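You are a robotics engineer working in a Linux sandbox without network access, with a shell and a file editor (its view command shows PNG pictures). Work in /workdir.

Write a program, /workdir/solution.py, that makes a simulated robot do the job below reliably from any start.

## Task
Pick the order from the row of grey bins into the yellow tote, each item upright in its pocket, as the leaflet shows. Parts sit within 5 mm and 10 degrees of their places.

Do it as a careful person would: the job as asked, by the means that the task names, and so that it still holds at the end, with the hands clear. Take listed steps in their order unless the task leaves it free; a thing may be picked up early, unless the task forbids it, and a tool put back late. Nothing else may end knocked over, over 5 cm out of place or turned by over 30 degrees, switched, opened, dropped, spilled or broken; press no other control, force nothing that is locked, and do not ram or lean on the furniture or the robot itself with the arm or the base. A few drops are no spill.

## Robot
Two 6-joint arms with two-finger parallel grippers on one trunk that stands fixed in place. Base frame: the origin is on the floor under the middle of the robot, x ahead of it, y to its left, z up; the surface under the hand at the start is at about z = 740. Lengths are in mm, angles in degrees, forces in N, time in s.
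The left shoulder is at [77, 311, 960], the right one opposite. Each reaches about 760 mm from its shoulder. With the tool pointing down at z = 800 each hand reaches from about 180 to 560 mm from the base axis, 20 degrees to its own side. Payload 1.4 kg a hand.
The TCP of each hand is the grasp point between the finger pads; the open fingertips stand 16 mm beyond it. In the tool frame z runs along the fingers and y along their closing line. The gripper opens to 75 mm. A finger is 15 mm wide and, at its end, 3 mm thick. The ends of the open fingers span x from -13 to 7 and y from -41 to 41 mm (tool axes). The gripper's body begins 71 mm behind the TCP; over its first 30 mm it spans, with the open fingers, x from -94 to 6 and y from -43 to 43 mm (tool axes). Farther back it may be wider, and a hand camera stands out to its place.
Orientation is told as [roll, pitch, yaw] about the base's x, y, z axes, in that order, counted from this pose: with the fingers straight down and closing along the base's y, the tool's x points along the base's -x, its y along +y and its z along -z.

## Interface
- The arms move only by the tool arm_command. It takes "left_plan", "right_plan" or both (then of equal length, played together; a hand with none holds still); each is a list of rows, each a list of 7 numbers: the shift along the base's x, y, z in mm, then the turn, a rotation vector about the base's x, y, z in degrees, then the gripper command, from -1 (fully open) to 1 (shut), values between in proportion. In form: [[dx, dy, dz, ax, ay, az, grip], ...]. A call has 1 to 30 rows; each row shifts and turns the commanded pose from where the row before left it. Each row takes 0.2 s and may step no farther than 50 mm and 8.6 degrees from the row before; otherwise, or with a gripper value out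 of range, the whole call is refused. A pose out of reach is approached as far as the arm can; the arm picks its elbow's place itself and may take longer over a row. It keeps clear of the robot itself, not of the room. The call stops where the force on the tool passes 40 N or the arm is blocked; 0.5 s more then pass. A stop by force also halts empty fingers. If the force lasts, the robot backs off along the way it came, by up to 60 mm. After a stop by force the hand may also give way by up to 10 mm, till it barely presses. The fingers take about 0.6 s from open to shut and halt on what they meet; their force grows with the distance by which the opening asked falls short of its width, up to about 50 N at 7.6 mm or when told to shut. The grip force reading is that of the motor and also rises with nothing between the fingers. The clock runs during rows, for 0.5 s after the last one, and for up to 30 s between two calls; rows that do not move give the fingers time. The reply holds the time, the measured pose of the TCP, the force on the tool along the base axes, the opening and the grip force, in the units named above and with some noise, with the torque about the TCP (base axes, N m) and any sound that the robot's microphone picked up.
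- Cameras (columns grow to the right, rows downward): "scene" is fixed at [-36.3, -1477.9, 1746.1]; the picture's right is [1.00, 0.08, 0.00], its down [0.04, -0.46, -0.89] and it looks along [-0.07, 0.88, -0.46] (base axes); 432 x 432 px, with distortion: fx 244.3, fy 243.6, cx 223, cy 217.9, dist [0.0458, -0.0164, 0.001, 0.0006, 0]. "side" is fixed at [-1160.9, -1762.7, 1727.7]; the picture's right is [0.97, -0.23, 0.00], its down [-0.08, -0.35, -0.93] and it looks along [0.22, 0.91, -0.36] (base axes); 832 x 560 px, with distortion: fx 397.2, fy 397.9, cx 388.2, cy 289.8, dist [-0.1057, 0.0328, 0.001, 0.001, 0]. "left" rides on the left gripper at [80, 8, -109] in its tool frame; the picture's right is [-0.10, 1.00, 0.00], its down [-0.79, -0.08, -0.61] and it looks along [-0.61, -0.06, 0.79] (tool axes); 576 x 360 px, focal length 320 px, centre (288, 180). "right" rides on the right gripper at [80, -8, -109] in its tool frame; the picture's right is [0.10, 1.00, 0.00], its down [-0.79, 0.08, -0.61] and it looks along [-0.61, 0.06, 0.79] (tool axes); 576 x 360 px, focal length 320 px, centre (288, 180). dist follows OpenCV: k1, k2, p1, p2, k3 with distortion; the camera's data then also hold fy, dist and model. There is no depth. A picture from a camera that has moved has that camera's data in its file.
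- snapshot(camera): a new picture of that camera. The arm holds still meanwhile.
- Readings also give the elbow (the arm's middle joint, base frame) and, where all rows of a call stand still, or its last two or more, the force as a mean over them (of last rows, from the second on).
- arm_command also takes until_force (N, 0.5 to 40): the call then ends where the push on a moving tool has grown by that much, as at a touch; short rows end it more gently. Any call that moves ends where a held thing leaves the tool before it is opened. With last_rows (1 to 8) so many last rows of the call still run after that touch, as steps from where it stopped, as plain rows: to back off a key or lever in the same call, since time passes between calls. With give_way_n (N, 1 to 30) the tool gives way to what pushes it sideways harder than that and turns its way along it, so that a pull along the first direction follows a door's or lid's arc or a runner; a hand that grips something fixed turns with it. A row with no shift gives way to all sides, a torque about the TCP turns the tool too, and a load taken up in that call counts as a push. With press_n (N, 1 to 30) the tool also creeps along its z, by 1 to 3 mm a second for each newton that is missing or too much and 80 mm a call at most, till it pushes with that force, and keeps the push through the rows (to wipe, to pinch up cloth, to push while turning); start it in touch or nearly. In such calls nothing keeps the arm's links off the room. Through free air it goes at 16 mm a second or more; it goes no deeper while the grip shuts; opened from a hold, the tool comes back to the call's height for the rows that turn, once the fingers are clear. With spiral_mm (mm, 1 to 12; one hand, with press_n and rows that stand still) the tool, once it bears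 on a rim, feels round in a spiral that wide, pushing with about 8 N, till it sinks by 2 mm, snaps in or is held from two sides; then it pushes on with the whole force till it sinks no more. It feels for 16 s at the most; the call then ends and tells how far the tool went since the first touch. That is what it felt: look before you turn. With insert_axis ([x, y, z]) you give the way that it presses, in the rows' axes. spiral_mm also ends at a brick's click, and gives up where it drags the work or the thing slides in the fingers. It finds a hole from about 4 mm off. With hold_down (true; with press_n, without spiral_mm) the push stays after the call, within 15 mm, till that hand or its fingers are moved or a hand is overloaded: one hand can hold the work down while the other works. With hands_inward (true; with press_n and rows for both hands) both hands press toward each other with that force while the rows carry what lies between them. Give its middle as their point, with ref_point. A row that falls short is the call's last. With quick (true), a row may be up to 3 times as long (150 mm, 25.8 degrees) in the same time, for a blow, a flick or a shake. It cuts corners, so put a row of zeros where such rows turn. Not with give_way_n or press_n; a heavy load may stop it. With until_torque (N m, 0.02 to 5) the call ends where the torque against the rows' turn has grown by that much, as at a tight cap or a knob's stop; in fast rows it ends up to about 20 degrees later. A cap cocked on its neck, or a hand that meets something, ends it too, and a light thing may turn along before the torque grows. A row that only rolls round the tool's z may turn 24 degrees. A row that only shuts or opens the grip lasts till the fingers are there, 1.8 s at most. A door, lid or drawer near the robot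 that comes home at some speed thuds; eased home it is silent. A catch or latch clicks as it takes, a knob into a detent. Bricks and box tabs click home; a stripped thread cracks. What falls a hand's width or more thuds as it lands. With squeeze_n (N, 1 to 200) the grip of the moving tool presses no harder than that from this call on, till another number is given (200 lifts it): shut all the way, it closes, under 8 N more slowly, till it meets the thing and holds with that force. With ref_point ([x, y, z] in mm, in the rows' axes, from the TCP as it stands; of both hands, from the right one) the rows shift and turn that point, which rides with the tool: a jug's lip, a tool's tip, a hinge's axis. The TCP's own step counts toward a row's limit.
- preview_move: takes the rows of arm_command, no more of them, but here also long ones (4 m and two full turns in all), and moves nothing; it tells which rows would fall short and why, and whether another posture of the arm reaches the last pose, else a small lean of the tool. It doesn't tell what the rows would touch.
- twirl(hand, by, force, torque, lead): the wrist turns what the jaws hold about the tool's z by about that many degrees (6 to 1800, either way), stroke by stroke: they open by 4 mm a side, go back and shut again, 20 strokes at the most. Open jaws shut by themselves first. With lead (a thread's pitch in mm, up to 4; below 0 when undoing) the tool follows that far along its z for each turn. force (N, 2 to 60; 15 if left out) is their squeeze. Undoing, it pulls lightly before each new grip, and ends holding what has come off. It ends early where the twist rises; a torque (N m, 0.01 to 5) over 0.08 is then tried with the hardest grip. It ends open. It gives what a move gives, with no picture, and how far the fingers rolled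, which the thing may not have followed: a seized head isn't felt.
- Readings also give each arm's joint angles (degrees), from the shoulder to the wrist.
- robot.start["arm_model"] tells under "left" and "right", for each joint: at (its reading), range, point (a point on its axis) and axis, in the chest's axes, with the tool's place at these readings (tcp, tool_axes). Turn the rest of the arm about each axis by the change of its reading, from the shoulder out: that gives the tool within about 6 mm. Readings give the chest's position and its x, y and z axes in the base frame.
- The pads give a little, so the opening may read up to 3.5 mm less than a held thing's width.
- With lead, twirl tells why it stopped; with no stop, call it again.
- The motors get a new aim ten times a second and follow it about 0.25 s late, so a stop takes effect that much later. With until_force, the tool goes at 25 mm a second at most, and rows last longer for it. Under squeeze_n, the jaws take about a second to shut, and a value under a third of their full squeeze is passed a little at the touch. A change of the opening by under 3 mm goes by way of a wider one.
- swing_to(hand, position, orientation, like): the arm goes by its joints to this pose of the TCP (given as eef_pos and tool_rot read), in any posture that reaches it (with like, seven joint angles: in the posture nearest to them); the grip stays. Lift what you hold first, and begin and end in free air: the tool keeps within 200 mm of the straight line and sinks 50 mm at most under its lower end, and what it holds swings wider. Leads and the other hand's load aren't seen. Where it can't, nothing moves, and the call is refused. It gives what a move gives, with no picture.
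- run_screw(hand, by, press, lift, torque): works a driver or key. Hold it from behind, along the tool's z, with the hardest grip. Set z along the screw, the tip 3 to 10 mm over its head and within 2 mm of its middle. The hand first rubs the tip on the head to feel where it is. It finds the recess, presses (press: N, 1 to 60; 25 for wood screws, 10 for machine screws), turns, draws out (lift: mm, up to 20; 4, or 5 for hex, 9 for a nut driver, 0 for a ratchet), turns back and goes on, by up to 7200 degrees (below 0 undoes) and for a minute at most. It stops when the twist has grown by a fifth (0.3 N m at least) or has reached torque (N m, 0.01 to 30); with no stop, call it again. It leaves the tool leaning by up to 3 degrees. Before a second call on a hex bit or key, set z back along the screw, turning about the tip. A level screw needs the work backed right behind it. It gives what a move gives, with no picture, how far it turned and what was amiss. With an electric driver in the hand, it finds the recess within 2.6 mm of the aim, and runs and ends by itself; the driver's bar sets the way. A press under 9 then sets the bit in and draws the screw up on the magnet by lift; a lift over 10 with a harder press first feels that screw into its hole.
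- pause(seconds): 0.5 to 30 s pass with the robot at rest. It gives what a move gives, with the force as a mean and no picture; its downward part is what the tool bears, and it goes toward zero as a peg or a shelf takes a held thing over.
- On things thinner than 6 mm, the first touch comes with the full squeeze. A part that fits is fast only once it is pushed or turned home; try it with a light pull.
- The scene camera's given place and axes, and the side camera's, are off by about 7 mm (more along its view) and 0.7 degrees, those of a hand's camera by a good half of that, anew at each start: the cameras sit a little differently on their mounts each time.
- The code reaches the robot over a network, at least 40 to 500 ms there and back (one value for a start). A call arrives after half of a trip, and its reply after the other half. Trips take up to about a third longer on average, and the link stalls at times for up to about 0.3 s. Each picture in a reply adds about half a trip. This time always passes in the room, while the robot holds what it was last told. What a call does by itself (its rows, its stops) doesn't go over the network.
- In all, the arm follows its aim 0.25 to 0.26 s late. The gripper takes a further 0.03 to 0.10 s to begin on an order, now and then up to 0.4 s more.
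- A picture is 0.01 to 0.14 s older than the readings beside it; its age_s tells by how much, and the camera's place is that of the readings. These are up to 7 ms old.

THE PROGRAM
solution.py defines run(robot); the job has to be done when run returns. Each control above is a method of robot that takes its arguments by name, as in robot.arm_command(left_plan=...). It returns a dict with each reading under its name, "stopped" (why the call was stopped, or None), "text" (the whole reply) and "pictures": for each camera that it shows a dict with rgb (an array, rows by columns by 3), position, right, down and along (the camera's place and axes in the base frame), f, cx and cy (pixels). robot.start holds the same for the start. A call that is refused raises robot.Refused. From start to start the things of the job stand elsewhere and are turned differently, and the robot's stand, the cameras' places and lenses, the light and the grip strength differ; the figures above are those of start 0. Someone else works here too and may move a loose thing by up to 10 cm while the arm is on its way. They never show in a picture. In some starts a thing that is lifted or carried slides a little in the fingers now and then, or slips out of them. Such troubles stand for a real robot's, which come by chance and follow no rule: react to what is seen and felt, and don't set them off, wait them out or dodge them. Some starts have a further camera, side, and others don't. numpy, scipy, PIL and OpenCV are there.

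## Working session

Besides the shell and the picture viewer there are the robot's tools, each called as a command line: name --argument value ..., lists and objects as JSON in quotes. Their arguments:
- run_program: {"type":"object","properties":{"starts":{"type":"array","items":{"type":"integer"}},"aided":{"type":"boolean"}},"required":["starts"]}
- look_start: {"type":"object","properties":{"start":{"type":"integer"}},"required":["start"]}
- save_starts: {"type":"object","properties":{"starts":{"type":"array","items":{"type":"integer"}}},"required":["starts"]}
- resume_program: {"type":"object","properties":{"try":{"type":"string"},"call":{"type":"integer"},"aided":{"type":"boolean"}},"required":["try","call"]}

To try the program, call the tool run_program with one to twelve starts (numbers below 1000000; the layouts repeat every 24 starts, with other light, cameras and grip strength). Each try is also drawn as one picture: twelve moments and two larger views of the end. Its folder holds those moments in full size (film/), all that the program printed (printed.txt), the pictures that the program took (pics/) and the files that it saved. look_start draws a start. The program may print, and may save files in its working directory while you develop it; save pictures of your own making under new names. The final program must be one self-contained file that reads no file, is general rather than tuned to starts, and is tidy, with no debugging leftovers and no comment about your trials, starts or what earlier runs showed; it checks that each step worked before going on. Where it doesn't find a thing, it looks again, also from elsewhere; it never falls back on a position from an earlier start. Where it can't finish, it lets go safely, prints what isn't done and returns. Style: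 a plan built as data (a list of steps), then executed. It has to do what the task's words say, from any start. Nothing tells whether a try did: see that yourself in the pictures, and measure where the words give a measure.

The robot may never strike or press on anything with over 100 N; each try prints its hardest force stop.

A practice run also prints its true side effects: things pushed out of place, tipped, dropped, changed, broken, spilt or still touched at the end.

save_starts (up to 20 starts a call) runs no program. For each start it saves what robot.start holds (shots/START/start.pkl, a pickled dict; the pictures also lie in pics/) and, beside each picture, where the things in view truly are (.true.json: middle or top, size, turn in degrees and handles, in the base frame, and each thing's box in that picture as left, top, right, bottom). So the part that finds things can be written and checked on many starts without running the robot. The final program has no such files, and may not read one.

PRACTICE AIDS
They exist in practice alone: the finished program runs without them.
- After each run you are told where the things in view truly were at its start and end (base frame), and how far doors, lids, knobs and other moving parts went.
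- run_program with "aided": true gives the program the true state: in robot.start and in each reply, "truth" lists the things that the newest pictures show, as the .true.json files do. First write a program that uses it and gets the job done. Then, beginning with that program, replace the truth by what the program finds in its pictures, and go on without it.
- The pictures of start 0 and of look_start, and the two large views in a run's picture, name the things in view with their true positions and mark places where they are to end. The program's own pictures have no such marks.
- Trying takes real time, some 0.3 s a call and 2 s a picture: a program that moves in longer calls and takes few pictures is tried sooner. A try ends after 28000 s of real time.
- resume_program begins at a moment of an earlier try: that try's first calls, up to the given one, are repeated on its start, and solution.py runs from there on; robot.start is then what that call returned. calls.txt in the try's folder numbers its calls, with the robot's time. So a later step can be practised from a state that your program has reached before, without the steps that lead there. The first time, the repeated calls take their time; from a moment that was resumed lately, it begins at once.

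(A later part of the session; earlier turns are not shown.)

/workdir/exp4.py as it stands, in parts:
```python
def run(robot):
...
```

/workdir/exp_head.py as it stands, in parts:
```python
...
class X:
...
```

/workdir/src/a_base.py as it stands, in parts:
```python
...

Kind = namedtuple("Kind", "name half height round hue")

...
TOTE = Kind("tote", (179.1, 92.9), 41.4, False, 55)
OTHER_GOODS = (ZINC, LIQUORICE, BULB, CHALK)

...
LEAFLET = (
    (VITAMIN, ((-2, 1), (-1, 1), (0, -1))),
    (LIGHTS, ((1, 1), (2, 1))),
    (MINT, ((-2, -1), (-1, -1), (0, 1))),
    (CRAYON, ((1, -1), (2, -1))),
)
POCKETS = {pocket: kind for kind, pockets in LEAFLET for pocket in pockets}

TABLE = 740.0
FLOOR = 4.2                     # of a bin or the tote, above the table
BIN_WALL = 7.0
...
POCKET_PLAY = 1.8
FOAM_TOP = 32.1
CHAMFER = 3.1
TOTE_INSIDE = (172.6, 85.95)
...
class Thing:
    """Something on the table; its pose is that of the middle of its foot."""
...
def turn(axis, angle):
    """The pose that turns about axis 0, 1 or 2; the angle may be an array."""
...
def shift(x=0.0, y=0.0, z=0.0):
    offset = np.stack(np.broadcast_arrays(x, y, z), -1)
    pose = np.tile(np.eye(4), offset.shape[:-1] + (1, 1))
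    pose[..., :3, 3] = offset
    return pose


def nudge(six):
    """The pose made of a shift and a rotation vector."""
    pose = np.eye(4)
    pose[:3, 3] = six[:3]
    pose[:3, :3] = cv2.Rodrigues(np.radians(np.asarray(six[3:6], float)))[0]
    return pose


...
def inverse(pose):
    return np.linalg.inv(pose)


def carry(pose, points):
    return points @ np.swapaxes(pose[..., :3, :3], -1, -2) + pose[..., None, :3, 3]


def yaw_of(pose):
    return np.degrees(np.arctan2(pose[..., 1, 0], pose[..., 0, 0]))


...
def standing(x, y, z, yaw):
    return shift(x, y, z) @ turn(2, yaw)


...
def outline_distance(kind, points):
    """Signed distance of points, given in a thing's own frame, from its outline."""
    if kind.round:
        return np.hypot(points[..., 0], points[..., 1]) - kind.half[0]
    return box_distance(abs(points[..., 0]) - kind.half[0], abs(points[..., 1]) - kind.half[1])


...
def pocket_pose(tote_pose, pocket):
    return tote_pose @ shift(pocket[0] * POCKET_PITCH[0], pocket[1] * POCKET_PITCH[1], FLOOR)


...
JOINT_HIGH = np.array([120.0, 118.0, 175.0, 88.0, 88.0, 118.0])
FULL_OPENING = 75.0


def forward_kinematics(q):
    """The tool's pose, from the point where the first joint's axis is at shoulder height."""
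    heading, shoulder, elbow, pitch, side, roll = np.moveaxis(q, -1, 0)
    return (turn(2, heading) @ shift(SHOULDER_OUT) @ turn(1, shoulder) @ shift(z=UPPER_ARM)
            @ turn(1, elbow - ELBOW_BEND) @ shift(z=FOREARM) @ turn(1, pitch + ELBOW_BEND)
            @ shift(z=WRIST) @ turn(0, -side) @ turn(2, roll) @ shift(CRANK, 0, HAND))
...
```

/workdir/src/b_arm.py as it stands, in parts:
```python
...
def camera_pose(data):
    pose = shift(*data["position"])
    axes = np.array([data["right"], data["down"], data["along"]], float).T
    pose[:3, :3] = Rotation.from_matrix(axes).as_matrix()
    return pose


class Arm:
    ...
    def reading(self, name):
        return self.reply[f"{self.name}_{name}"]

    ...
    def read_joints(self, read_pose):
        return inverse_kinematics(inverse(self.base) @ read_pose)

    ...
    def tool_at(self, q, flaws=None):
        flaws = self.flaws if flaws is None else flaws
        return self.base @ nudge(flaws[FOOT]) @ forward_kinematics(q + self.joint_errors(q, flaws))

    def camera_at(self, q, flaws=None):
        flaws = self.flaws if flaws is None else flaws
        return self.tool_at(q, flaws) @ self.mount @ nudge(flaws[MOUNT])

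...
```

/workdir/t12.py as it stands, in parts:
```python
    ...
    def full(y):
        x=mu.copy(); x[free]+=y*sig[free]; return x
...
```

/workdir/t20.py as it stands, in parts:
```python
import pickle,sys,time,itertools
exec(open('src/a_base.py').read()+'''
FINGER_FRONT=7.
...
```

View /workdir/tmp/m.png

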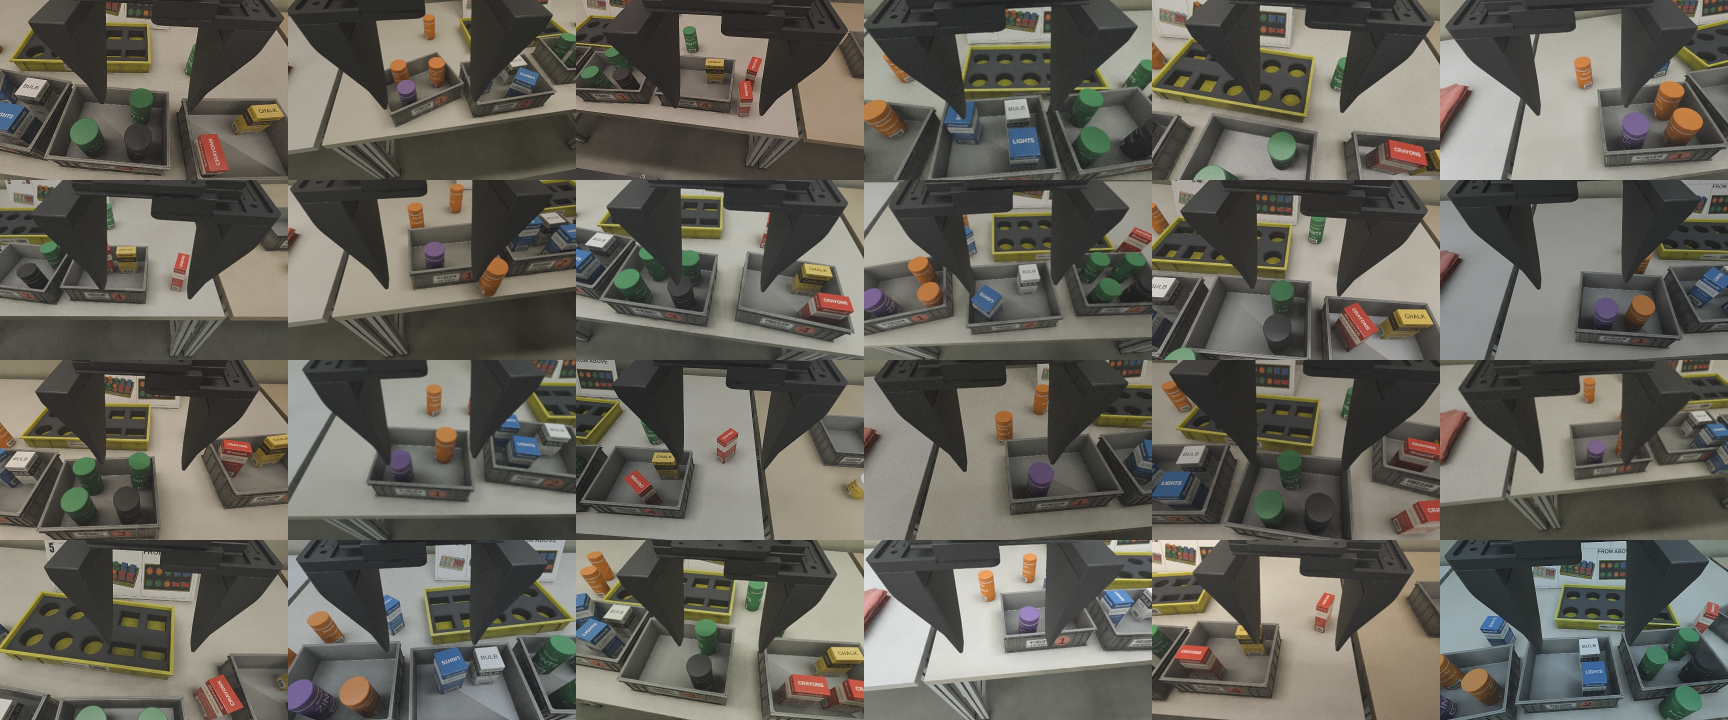

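```bash
cd /workdir && python3 - <<'E'
s=open('src/a_base.py').read()
a=s.index('Kind = namedtuple'); b=s.index('OTHER_GOODS =')
s=s[:a]+'''# Half the footprint, the height, and the hue with its tolerance.
Kind = namedtuple("Kind", "name half height round hue")

VITAMIN = Kind("vitamin jar", (22, 22), 86, True, (27, 6))
LIGHTS = Kind("fairy light box", (22, 22), 90, False, (214, 12))
MINT = Kind("mint tin", (22, 22), 86, True, (138, 18))
CRAYON = Kind("crayon box", (26, 14), 92, False, (4, 8))
ZINC = Kind("zinc jar", (22, 22), 86, True, (266, 15))
LIQUORICE = Kind("liquorice tin", (22, 22), 86, True, None)
BULB = Kind("bulb box", (21, 21), 78, False, None)
CHALK = Kind("chalk box", (25, 13), 84, False, (45, 6))
BIN = Kind("bin", (97, 72), 65, False, None)
TOTE = Kind("tote", (179.1, 92.9), 41.4, False, (57, 9))
'''+s[b:]
s=s.replace('''POCKETS = {pocket''','''ORDERED_GOODS = tuple(kind for kind, _ in LEAFLET)
POCKETS = {pocket''')
s=s.replace('''FULL_OPENING = 75.0
''','''FULL_OPENING = 75.0

# A finger in the tool frame: the x of its front and back edge, and its thickness, along z.
FINGER_Z = (16, 8, 0, -12, -21, -30, -42, -53)
FINGER_FRONT = 7.0
FINGER_BACK = (-12, -20, -28, -35, -41, -47, -57, -85)
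FINGER_THICKNESS = (2.5, 3.5, 4.5, 6.5, 10, 14, 18.5, 23)
''')
open('src/a_base.py','w').write(s)
E
cat > src/c_see.py <<'E'


# ---------------------------------------------------------------------------------------------
# Pictures
# ---------------------------------------------------------------------------------------------

def white_balanced(rgb):
    image = cv2.GaussianBlur(rgb.astype(np.float32), (0, 0), 0.6)
    sample = image[::4, ::4].reshape(-1, 3)
    sample = sample[sample.sum(1) > 120]
    white = np.ones(3, np.float32)
    for limit in (0.35, 0.15, 0.08):
        grey = sample[np.ptp(sample / white, axis=1) < limit * (sample / white).max(1)]
        if len(grey) > 50:
            white = np.median(grey / grey.mean(1, keepdims=True), 0)
    return image / white


def tint_of(rgb, kind):
    """How much of this kind's colour each pixel has."""
    hue, tolerance = np.radians(kind.hue, dtype=np.float32)
    a = rgb[..., 0] - (rgb[..., 1] + rgb[..., 2]) / 2
    b = (rgb[..., 1] - rgb[..., 2]) * 0.866
    along, across = a * np.cos(hue) + b * np.sin(hue), abs(b * np.cos(hue) - a * np.sin(hue))
    return np.maximum(along - 4 * np.maximum(across - np.tan(tolerance) * abs(along), 0), 0)


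def sample(image, pixels):
    x, y = np.moveaxis(np.clip(pixels, -1e4, 1e4).astype(np.float32), -1, 0)
    return cv2.remap(image, np.atleast_2d(x), np.atleast_2d(y), cv2.INTER_LINEAR,
                     borderMode=cv2.BORDER_REPLICATE).reshape(x.shape + image.shape[2:])


class Picture:
    """A hand camera's picture, and where the arm was for it."""

    def __init__(self, arm, data):
        self.arm = arm
        self.joints = arm.read_joints(camera_pose(data) @ inverse(arm.mount))
        self.focal, self.centre = data["f"], np.array([data["cx"], data["cy"]]) - 0.5
        self.rgb = white_balanced(data["rgb"])
        self.opening = arm.reading("width")
        self.tints = {}

    @property
    def camera(self):
        return self.arm.camera_at(self.joints)

    @property
    def tool(self):
        return self.arm.tool_at(self.joints)

    def project(self, points, pose):
        """The pixels of points; pose is that of their frame in the camera's."""
        seen = points @ pose[:3, :3].T + pose[:3, 3]
        return self.focal * seen[..., :2] / np.maximum(seen[..., 2:], 1.0) + self.centre

    def tint(self, kind):
        if kind not in self.tints:
            self.tints[kind] = tint_of(self.rgb, kind)
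        return self.tints[kind]

    def free(self, margin):
        """1 where the picture shows the room, 0 at its border and within margin of the hand."""
        mask = np.zeros(self.rgb.shape[:2], np.uint8)
        mask[3:-3, 3:-3] = 1
        parts = [[(x, y, -64) for x in (8, -94) for y in (-62, 62)]]
        for sign in (-1, 1):
            parts.append([(x, sign * (self.opening / 2 + y), z)
                          for z, back, thickness in zip(FINGER_Z, FINGER_BACK, FINGER_THICKNESS)
                          for x in (FINGER_FRONT, back) for y in (0, thickness)])
        for part in parts:
            pixels = self.project(np.array(part, float), inverse(self.camera) @ self.tool)
            hull = cv2.convexHull(pixels.round().astype(np.int32))
            cv2.fillConvexPoly(mask, hull, 0)
            cv2.polylines(mask, [hull], True, 0, 2 * margin + 1)
        return mask.astype(np.float32)


# ---------------------------------------------------------------------------------------------
# Fitting the edges of a thing to a picture
# ---------------------------------------------------------------------------------------------

UP = np.array([0.0, 0.0, 1.0])

# Points on a thing's edges, their normals in the picture, and the pixels where they were found.
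Sighting = namedtuple("Sighting", "picture points normals found")


def outline(kind, step, grow=0.0):
    """Points around a thing's footprint, in their order, and the outward normals there."""
    a, b = np.add(kind.half, grow)
    if kind.round:
        angles = np.linspace(0, 360, int(2 * np.pi * a / step), endpoint=False)
        normals = turn(2, angles)[:, :3, 0]
        return a * normals, normals
    points, normals = [], []
    for quarter, (out, along) in enumerate(((a, b), (b, a), (a, b), (b, a))):
        normal, tangent = turn(2, 90.0 * quarter)[:3, :2].T
        spread = np.linspace(-along, along, int(2 * along / step) + 1)
        points += [out * normal + place * tangent for place in spread]
        normals += [normal] * len(spread)
    return np.array(points), np.array(normals)


def goods_edges(kind, eye):
    """The silhouette from eye: points, their tangents, and directions away from the colour."""
    points, normals = outline(kind, 3.0)
    tangents = np.cross(UP, normals)
    facing = ((eye - points) * normals).sum(1) > 0
    top, foot = facing != (eye[2] > kind.height), facing != (eye[2] < 0)
    edges = [(points[top] + kind.height * UP, tangents[top], normals[top] + UP),
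             (points[foot], tangents[foot], normals[foot] - UP)]
    heights = np.arange(2.0, kind.height, 3.0)[:, None]
    for index in np.flatnonzero(facing != np.roll(facing, 1)):
        edges.append(np.broadcast_arrays(points[index] + heights * UP, UP,
                                         normals[index] + normals[index - 1]))
    return [np.concatenate(part) for part in zip(*edges)]


def tote_edges(eye):
    """Likewise for the tote's yellow: its rim, and what shows of the floors of its pockets."""
    def ray_at(points, height):
        return points + (eye - points) * ((height - points[:, 2:]) / (eye[2] - points[:, 2:]))

    edges = []

    def add(points, away, keep):
        edges.append((points[keep], np.cross(UP, away[keep]), away[keep]))

    inside = TOTE._replace(half=TOTE_INSIDE)
    lip = FOAM_TOP - CHAMFER
    for pocket, kind in POCKETS.items():
        middle = pocket_pose(np.eye(4), pocket)[:3, 3] * (1, 1, 0)
        for height, grow in ((FLOOR, 0.0), (lip, 0.0), (FOAM_TOP, CHAMFER)):
            points, normals = outline(kind, 5.0, POCKET_PLAY + grow)
            points = points + middle + height * UP
            at_floor, at_lip, at_top = (outline_distance(kind, ray_at(points, level) - middle) - POCKET_PLAY
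                                        for level in (FLOOR, lip, FOAM_TOP))
            add(points, normals, (np.maximum(np.maximum(at_floor, at_lip), at_top - CHAMFER) < 0.01)
                & (np.minimum(at_floor, at_lip) < -2)
                & (outline_distance(inside, ray_at(points, TOTE.height)) < -3))
    points, normals = outline(inside, 6.0)
    facing = ((eye - points) * normals).sum(1)
    add(points + TOTE.height * UP, -normals, facing > 0)
    add(points + FOAM_TOP * UP, -normals, facing < -10)
    points, normals = outline(TOTE, 6.0)
    add(points + TOTE.height * UP, normals, ((eye - points) * normals).sum(1) < -5)
    return [np.concatenate(part) for part in zip(*edges)]


def hidden(points, eye, things):
    """Which points lie behind one of the things, seen from eye."""
    covered = np.zeros(len(points), bool)
    for thing in things:
        start, end = carry(inverse(thing.pose), points), carry(inverse(thing.pose), eye[None])
        below = thing.kind.height - start[:, 2]
        share = np.clip(below / np.maximum(end[:, 2] - start[:, 2], 1e-3), 0, 1)
        ray = start + (end - start) * (np.linspace(0, 1, 16)[:, None] * share)[..., None]
        within = (outline_distance(thing.kind, ray) < 1.0) & (ray[..., 2] > -1)
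        covered |= (within != within[0]).any(0)
    return covered


def visible_edges(picture, thing, others, held=False):
    """The thing's edge points that the picture should show, their pixels and their normals."""
    camera = picture.camera
    view = inverse(camera) @ thing.pose
    eye = inverse(view)[:3, 3]
    points, tangents, away = tote_edges(eye) if thing.kind is TOTE else goods_edges(thing.kind, eye)
    pixels = picture.project(points, view)
    normals = (picture.project(points + 0.1 * tangents, view) - pixels)[:, ::-1] * (1, -1)
    normals *= np.sign((normals * (picture.project(points + 0.1 * away, view) - pixels)).sum(1))[:, None]
    normals /= np.linalg.norm(normals, axis=1, keepdims=True) + 1e-12
    keep = (abs(pixels - picture.centre) < picture.centre - 3).all(1)
    if not held:
        keep &= sample(picture.free(3), pixels) > 0.5
    if thing.pocket:
        keep &= points[:, 2] > FOAM_TOP
    keep &= ~hidden(carry(thing.pose, points), camera[:3, 3], [other for other in others if other is not thing])
    return points[keep], pixels[keep], normals[keep]


def best_slide(tint, pixels, normals, reach):
    """The shift in the picture, up to reach, that puts the points on the edges of a colour."""
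    soft = cv2.GaussianBlur(np.sqrt(tint), (0, 0), 1.5)
    slope = np.dstack([cv2.Sobel(soft, -1, 1, 0), cv2.Sobel(soft, -1, 0, 1)])
    steps = np.linspace(-reach, reach, 2 * int(reach / 1.5) + 1)
    slides = np.stack(np.meshgrid(steps, steps), -1).reshape(-1, 2)
    scores = -np.tanh((sample(slope, pixels + slides[:, None]) * normals).sum(-1) / 6).sum(1)
    return slides[scores.argmax()]


def find_edges(tint, pixels, normals, reach):
    """Where the colour ends along each normal, and whether it does so within reach."""
    steps = np.arange(-reach - 1, reach + 1.01, 0.5)
    values = sample(tint, pixels[:, None] + normals[:, None] * steps[:, None])
    drops, steps = values[:, :-2] - values[:, 2:], steps[1:-1]
    best = np.clip((drops * (1 - 0.5 * (steps / (reach + 1)) ** 2)).argmax(1), 1, len(steps) - 2)
    before, peak, after = (drops[np.arange(len(best)), best + k] for k in (-1, 0, 1))
    offset = steps[best] + np.clip(0.25 * (before - after) / np.minimum(before - 2 * peak + after, -1e-6), -0.5, 0.5)
    return pixels + normals * (offset[:, None] - 0.1), (peak > 3.0) & (peak > 0.97 * np.maximum(before, after))


def misses(sighting, view):
    """How far, in pixels, the edges were found from where they should be."""
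    return ((sighting.picture.project(sighting.points, view) - sighting.found) * sighting.normals).sum(1)


def softened(errors, scale):
    return errors / np.sqrt(1 + (errors / scale) ** 2)


def trace(picture, thing, others, spread, reach, pivot=None):
    """Fit a thing's pose to a picture; it may change by about spread, in the frame pivot.

    Gives the pose, the share of the visible edges that were found, and the edges themselves.
    """
    held = pivot is not None
    pivot = pivot if held else thing.pose
    rest, to_camera, tint = inverse(pivot) @ thing.pose, inverse(picture.camera), picture.tint(thing.kind)
    fitted, change = Thing(thing.kind, thing.pose, thing.pocket), np.zeros(6)
    others = [other for other in others if other is not thing]
    for stage, near in enumerate((7.0, 5.0, 3.0, 2.0)):
        points, pixels, normals = visible_edges(picture, fitted, others, held)
        if len(points) < 20:
            return thing.pose, 0.0, None
        if stage == 0:
            pixels = pixels + best_slide(tint, pixels, normals, reach)
        found, sure = find_edges(tint, pixels, normals, near)
        sighting = Sighting(picture, points[sure], normals[sure], found[sure])

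        def residuals(change, scale):
            errors = misses(sighting, to_camera @ pivot @ nudge(change * spread) @ rest)
            return np.concatenate([softened(errors, scale), change])

        for scale in (50.0, near / 3)[stage > 0:]:
            change = least_squares(residuals, change, args=(scale,), method="lm").x
        fitted.pose = pivot @ nudge(change * spread) @ rest
    good = abs(misses(sighting, to_camera @ fitted.pose)) < 1.0
    return fitted.pose, good.sum() / len(points), Sighting(picture, *(part[good] for part in sighting[1:]))


def calibrate(arms, tote, sightings):
    """Find the arms' flaws and the tote's place that explain all sightings of the tote."""
    def unpack(values):
        flaws = FLAWS_EXPECTED + values[3:].reshape(len(arms), -1) * FLAWS_SPREAD
        return tote.pose @ standing(20 * values[0], 20 * values[1], 0.0, 5 * values[2]), flaws

    def residuals(values, scale):
        pose, flaws = unpack(values)
        parts = [values[3:], 0.01 * values[:3]]
        for arm, its_flaws in zip(arms, flaws):
            own = [sighting for sighting in sightings if sighting.picture.arm is arm]
            if own:
                cameras = arm.camera_at(np.array([sighting.picture.joints for sighting in own]), its_flaws)
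                parts += [softened(misses(sighting, view), scale)
                          for sighting, view in zip(own, inverse(cameras) @ pose)]
        return np.concatenate(parts)

    values = np.concatenate([np.zeros(3), *((arm.flaws - FLAWS_EXPECTED) / FLAWS_SPREAD for arm in arms)])
    for scale in (50.0, 1.5):
        values = least_squares(residuals, values, args=(scale,), method="lm", ftol=1e-3).x
    tote.pose, flaws = unpack(values)
    for arm, its_flaws in zip(arms, flaws):
        arm.flaws = its_flaws


# ---------------------------------------------------------------------------------------------
# Finding things in views from above
# ---------------------------------------------------------------------------------------------

def table_grid(cell, around=None, radius=0.0):
    """Places on the table that the arms can reach, or those around one place."""
    low, high = ((220, -760), (880, 760)) if around is None else (around - radius, around + radius)
    return np.stack(np.meshgrid(*(np.arange(a, b, cell) for a, b in zip(low, high))), -1)


def from_above(picture, image, grid, height, camera):
    """An image as it would look from above, if all of it lay at one height."""
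    points = np.dstack([grid, np.full(grid.shape[:2], height)])
    return sample(image, picture.project(points, inverse(camera)))


def stencil(kind, yaw, cell, border):
    """The signed distance from a turned footprint, on a small grid around it."""
    count = int((np.hypot(*kind.half) + border) / cell)
    steps = np.arange(-count, count + 1) * cell
    return outline_distance(kind, np.stack(np.meshgrid(steps, steps), -1) @ turn(2, yaw)[:2, :2])


def correlate(image, kernel):
    return cv2.filter2D(image, -1, kernel.astype(np.float32), borderType=cv2.BORDER_CONSTANT)


def spot_tote(picture, tilts=((0, 0),), around=None):
    """Search for the yellow rim around dark foam, trying the camera at some tilts.

    Gives the score and the tote's pose as it seems from where the camera is believed to be.
    """
    cell, camera = 5.0, picture.camera
    grid = table_grid(cell, around, 330.0)
    yellow = cv2.GaussianBlur(np.minimum(picture.tint(TOTE) / 30, 1), (0, 0), 1.5) * picture.free(0)
    kernels = {}
    for yaw in np.arange(60.0, 121.0, 4.0):
        distance = stencil(TOTE, yaw, cell, 10)
        rim, foam = np.exp(-((distance + 4) / 6) ** 2), np.exp(-((distance + 24) / 6) ** 2)
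        kernels[yaw] = rim / rim.sum() - foam / foam.sum()
    best = (0.0, None)
    for tilt in tilts:
        tilted = shift(*camera[:3, 3]) @ nudge((0, 0, 0, *tilt, 0)) @ shift(*-camera[:3, 3]) @ camera
        top = from_above(picture, yellow, grid, TABLE + TOTE.height, tilted)
        for yaw, kernel in kernels.items():
            _, score, _, (column, row) = cv2.minMaxLoc(correlate(top, kernel))
            if score > best[0]:
                best = (score, camera @ inverse(tilted) @ standing(*grid[row, column], TABLE, yaw))
    return best


def top_view(pictures, grid, height):
    """The pictures merged at one height: colour, edge directions, and where any of them saw."""
    colour, edges, weights = 0.0, 0.0, 0.0
    for picture in pictures:
        camera = picture.camera
        layers = np.dstack([cv2.GaussianBlur(picture.rgb, (0, 0), 0.6), picture.free(8)])
        top = from_above(picture, layers, grid, height, camera)
        dx, dy = (cv2.Sobel(np.sqrt(top[..., :3]), -1, *order, scale=1 / 8) for order in ((1, 0), (0, 1)))
        xx, yy, xy = (dx * dx).sum(-1), (dy * dy).sum(-1), (dx * dy).sum(-1)
        drop = camera[2, 3] - height
        steep = drop / np.sqrt(((grid - camera[:2, 3]) ** 2).sum(-1) + drop ** 2)
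        weight = (cv2.erode(top[..., 3], None) * np.maximum(steep - 0.2, 0) ** 2).astype(np.float32)[..., None]
        colour = colour + weight * top[..., :3]
        edges = edges + weight * np.dstack([xx - yy, 2 * xy]) / (xx + yy + 0.1)[..., None]
        weights = weights + weight
    return colour / (weights + 1e-9), edges / (weights + 1e-9), (weights[..., 0] > 1e-4).astype(np.float32)


def top_scores(kind, view, cell):
    """For each place, how well the top of this kind fits there, and at which yaw."""
    colour, edges, seen = view
    if kind.hue:
        fitting = np.minimum(tint_of(colour, kind) / 20, 1)
    else:
        fitting = np.clip(1.5 - np.ptp(colour, axis=2) / 25, 0, 1)
    step = 3.0 if kind is BIN else 7.5
    yaws = np.arange(0, step if kind.round else 90 if kind.half[0] == kind.half[1] else 180, step)
    scores = []
    for yaw in yaws:
        distance = stencil(kind, yaw, cell, 6) + (BIN_WALL / 2 if kind is BIN else 0)
        dy, dx = np.gradient(distance / cell)
        line, face = np.exp(-(distance / 1.5) ** 2), distance < -3
        line /= line.sum()
        score = correlate(edges[..., 0], line * (dx * dx - dy * dy)) + correlate(edges[..., 1], line * 2 * dx * dy)
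        score /= np.maximum(correlate(seen, line), 0.8)
        if kind is not BIN:
            score *= np.clip(correlate(fitting * seen, face / face.sum()) / 0.6, 0, 1) ** 2
        scores.append(score)
    return np.max(scores, 0), yaws[np.argmax(scores, 0)]


def spot(pictures, kinds, least, around=None, radius=0.0):
    """The things of these kinds whose tops show in the pictures, with their scores."""
    cell = 2.0
    grid = table_grid(cell, around, radius)
    candidates = []
    for kind in kinds:
        height = TABLE + kind.height + (0.0 if kind is BIN else FLOOR / 2)
        scores, yaws = top_scores(kind, top_view(pictures, grid, height), cell)
        peaks = (scores > least) & (scores == cv2.dilate(scores, np.ones((9, 9), np.uint8)))
        candidates += [(score, Thing(kind, standing(*xy, TABLE, yaw)))
                       for score, xy, yaw in zip(scores[peaks], grid[peaks], yaws[peaks])]
    found = []
    for score, thing in sorted(candidates, key=lambda candidate: -candidate[0]):
        if all(np.linalg.norm(thing.xy - other.xy) > thing.kind.half[1] + other.kind.half[1] for _, other in found):
            found.append((score, thing))
    return found
E
cat > dev.py <<'E'
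import pickle,sys,time,itertools,glob
_src=''.join(open(f).read() for f in sorted(glob.glob('/workdir/src/[a-z]_*.py')))
open('/workdir/tmp/all.py','w').write(_src)
exec(compile(_src,'/workdir/tmp/all.py','exec'))
np.set_printoptions(linewidth=220,suppress=True,precision=1)
cv2.setNumThreads(1)
T=pickle.load(open('/workdir/tmp/truth.pkl','rb'))
KN={k.name:k for k in(VITAMIN,LIGHTS,MINT,CRAYON,*OTHER_GOODS)}; KN['order tote']=TOTE
def things_of(tr):
    o=[]
    for t in tr:
        k=BIN if 'pick bin' in t['name'] else KN.get(t['name'])
        if k: o.append(Thing(k,standing(*t['centre'][:2],t['foot_top_z'][0],t['yaw'])))
    return o
class R: pass
def load(run):
    s=int(run.split('start')[1]); r=R(); r.start=pickle.load(open(f'shots/{s}/start.pkl','rb')); arms=[Arm(r,'left'),Arm(r,'right')]
    L=pickle.load(open(f'runs/{run}/log.pkl','rb')); P=[]
    for i,l in enumerate(L):
        if l['kind']=='snap':
            arm=arms[l['hand']=='right']; arm.reply=L[i-1]; P.append(Picture(arm,l['pictures'][l['hand']]))
    return arms,P,things_of(T[s])
E
cat > t24.py <<'E'
from dev import *
LOOSE=np.array([30,30,20,5,5,5.]); out={}
for s in(1,2,3,6,8,10,13,17):
    t0=time.time(); arms,P,W=load(f'008_start{s}'); tt=[t for t in W if t.kind is TOTE][0]
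    sc=[spot_tote(p) for p in P[:4]+P[9:13]]; b=max(sc,key=lambda a:a[0]); print(s,'truth',tt.xy,tt.yaw,'rough',np.round([a[0] for a in sc],2).tolist(),b[1][:2,3],yaw_of(b[1]),f'{time.time()-t0:.1f}s')
    tote=Thing(TOTE,b[1]); S=[]
    for k in(0,9):
        p=P[k+5]; tilts=[(a,b) for a in(-6,-3,0,3,6) for b in(-6,-3,0,3,6,9)]
        score,pose=spot_tote(p,tilts,tote.xy)
        fits=[trace(p,Thing(TOTE,pose@turn(2,f)),[],LOOSE,10) for f in(0,180)]
        pose,m,sg=max(fits,key=lambda f:f[1])
        if not S: tote.pose=standing(*pose[:2,3],TABLE,yaw_of(pose))
        S.append(sg); calibrate(arms,tote,S); o=[f'{score:.2f} flips {fits[0][1]:.2f} {fits[1][1]:.2f}']
        for p in P[k+6:k+9]+P[k+1:k+4]:
            pose,m,sg=trace(p,tote,[],LOOSE,25); o.append(f'{m:.2f}/{len(sg.points) if sg else 0}/{np.linalg.norm(pose[:3,3]-tote.pose[:3,3]):.0f}')
            if m>.4 and len(sg.points)>120: S.append(sg); calibrate(arms,tote,S)
        print('   ',*o,tote.xy,round(tote.yaw,1),f'{time.time()-t0:.1f}s')
    print('    res',np.round([np.median(abs(misses(g,inverse(g.picture.camera)@tote.pose))) for g in S],2).tolist())
    out[s]=([a.flaws for a in arms],tote.pose)
pickle.dump(out,open('tmp/flaws.pkl','wb'))
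np.set_printoptions(precision=2); X=np.array([f for v in out.values() for f in v[0]]); print(X.mean(0));print(X.std(0))
E
python3 t24.py
```

```text
1 truth [667. 143.] -89.0 rough [0.26, 0.3, 0.24, 0.29, 0.08, 0.36, 0.17, 0.16] [725. 105.] 84.0 0.5s
    0.66 flips 0.74 0.99 0.99/297/6 1.00/257/4 0.82/176/2 0.93/257/4 0.95/146/2 0.97/258/4 [671.6 145.4] -89.3 2.1s
    0.45 flips 0.80 0.95 0.98/262/2 0.90/246/5 0.90/206/4 0.93/141/10 0.73/53/11 0.86/68/14 [664.6 140.8] -89.7 4.2s
    res [0.18, 0.17, 0.13, 0.27, 0.25, 0.24, 0.21, 0.14, 0.13, 0.14, 0.17, 0.19]
2 truth [626. -44.] -90.0 rough [0.03, 0.22, 0.18, 0.16, 0.19, 0.43, 0.16, 0.36] [655. -55.] 84.0 0.5s
    0.64 flips 0.73 0.98 1.00/275/4 1.00/240/1 0.94/188/11 0.94/189/7 0.90/197/3 0.97/140/8 [634.7 -54.2] -90.9 2.1s
    0.63 flips 0.75 0.98 0.98/282/2 0.99/258/1 0.82/200/2 0.94/262/9 0.78/52/2 0.98/274/2 [627.  -55.2] -91.2 4.4s
    res [0.14, 0.14, 0.16, 0.23, 0.17, 0.16, 0.2, 0.18, 0.22, 0.22, 0.25, 0.17, 0.22]
3 truth [576. 164.] -92.0 rough [0.22, 0.24, 0.22, 0.22, 0.08, 0.2, 0.31, 0.19] [560. 120.] 92.0 0.5s
    0.70 flips 0.73 0.98 0.98/319/11 0.99/199/1 0.93/162/2 1.00/290/2 0.96/211/1 0.99/296/1 [589.6 162.9] -91.6 2.1s
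    0.56 flips 0.78 0.98 0.97/253/3 0.90/270/3 0.89/196/2 0.91/78/10 0.92/287/8 0.75/49/1 [582.5 164.6] -91.9 4.0s
    res [0.19, 0.21, 0.19, 0.16, 0.14, 0.16, 0.16, 0.14, 0.14, 0.19, 0.17, 0.17]
6 truth [661. -34.] -91.0 rough [0.03, 0.43, 0.17, 0.23, 0.16, 0.31, 0.19, 0.34] [690. -35.] 92.0 0.5s
    0.60 flips 0.80 0.98 0.99/296/3 0.96/267/4 0.93/244/2 0.95/207/9 0.86/71/7 0.98/134/8 [653.1 -32. ] -90.2 2.1s
    0.60 flips 0.75 0.98 0.98/297/4 0.97/255/3 0.93/219/2 0.96/258/6 0.94/75/6 0.88/150/6 [655.9 -26.7] -90.0 4.3s
    res [0.14, 0.13, 0.18, 0.3, 0.15, 0.21, 0.16, 0.16, 0.14, 0.21, 0.16, 0.19]
8 truth [714.  25.] -84.0 rough [0.17, 0.31, 0.1, 0.29, 0.07, 0.39, 0.13, 0.26] [725.  15.] 96.00000000000001 0.5s
    0.60 flips 0.81 0.98 0.99/288/3 1.00/267/1 0.91/222/2 0.84/238/8 0.14/5/23 0.98/193/4 [709.2  31. ] -83.3 2.1s
    0.57 flips 0.85 0.97 0.98/319/3 1.00/268/3 0.94/236/4 0.92/135/12 0.71/32/3 0.95/146/9 [707.3  25.5] -83.8 4.3s
    res [0.15, 0.11, 0.19, 0.27, 0.19, 0.24, 0.28, 0.12, 0.14, 0.21, 0.24, 0.21]
10 truth [595.  23.] 92.0 rough [0.16, 0.33, 0.23, 0.25, 0.07, 0.38, 0.29, 0.2] [575.  30.] 92.0 0.5s
    0.65 flips 0.99 0.73 0.98/262/7 0.98/240/5 0.96/171/8 0.92/259/4 0.95/127/3 0.99/245/3 [610.   27.3] 91.7 2.2s
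    0.69 flips 0.98 0.75 0.99/270/1 0.99/249/2 0.96/202/2 0.99/190/4 0.89/117/3 1.00/166/6 [604.9  20.6] 91.3 4.4s
    res [0.14, 0.15, 0.15, 0.27, 0.17, 0.16, 0.16, 0.16, 0.13, 0.13, 0.19, 0.15, 0.12]
13 truth [592. -33.] 89.0 rough [0.03, 0.34, 0.47, 0.26, 0.16, 0.23, 0.24, 0.37] [565. -45.] 84.0 0.4s
    0.68 flips 0.98 0.73 0.98/244/7 1.00/279/4 0.91/216/3 0.90/152/8 0.92/238/6 0.99/144/7 [589.5 -35.1] 88.7 2.1s
    0.70 flips 0.99 0.75 0.95/254/3 1.00/273/3 0.93/191/2 0.99/272/6 0.93/181/1 0.99/271/1 [596.7 -27.9] 89.1 4.6s
    res [0.19, 0.16, 0.16, 0.33, 0.21, 0.23, 0.21, 0.13, 0.13, 0.14, 0.25, 0.12, 0.1, 0.13]
17 truth [715. -27.] -90.0 rough [0.03, 0.42, 0.13, 0.25, 0.15, 0.44, 0.1, 0.18] [710. -35.] 88.0 0.5s
    0.57 flips 0.82 0.96 0.96/290/3 0.97/268/2 0.94/229/2 0.85/179/12 0.75/24/4 0.88/120/10 [708.4 -28.2] -89.8 1.9s
    0.61 flips 0.85 0.98 0.99/312/4 0.99/247/2 0.86/185/2 0.90/189/10 0.76/29/5 0.97/195/11 [711.9 -30.1] -89.9 4.0s
    res [0.19, 0.17, 0.21, 0.25, 0.22, 0.18, 0.14, 0.19, 0.22, 0.14, 0.23]
[-0.07 -0.43 -0.72  0.29  0.01 -0.2   0.06  0.12  0.54  0.96  0.    0.   -8.18  0.02 -0.99 -0.    0.41  1.43 -0.38  0.27  0.11  0.06]
[0.34 0.48 0.82 1.94 1.23 2.67 0.02 0.21 0.14 1.07 4.51 2.31 3.54 0.16 0.23 0.   1.79 4.02 3.47 0.31 0.34 0.24]
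```

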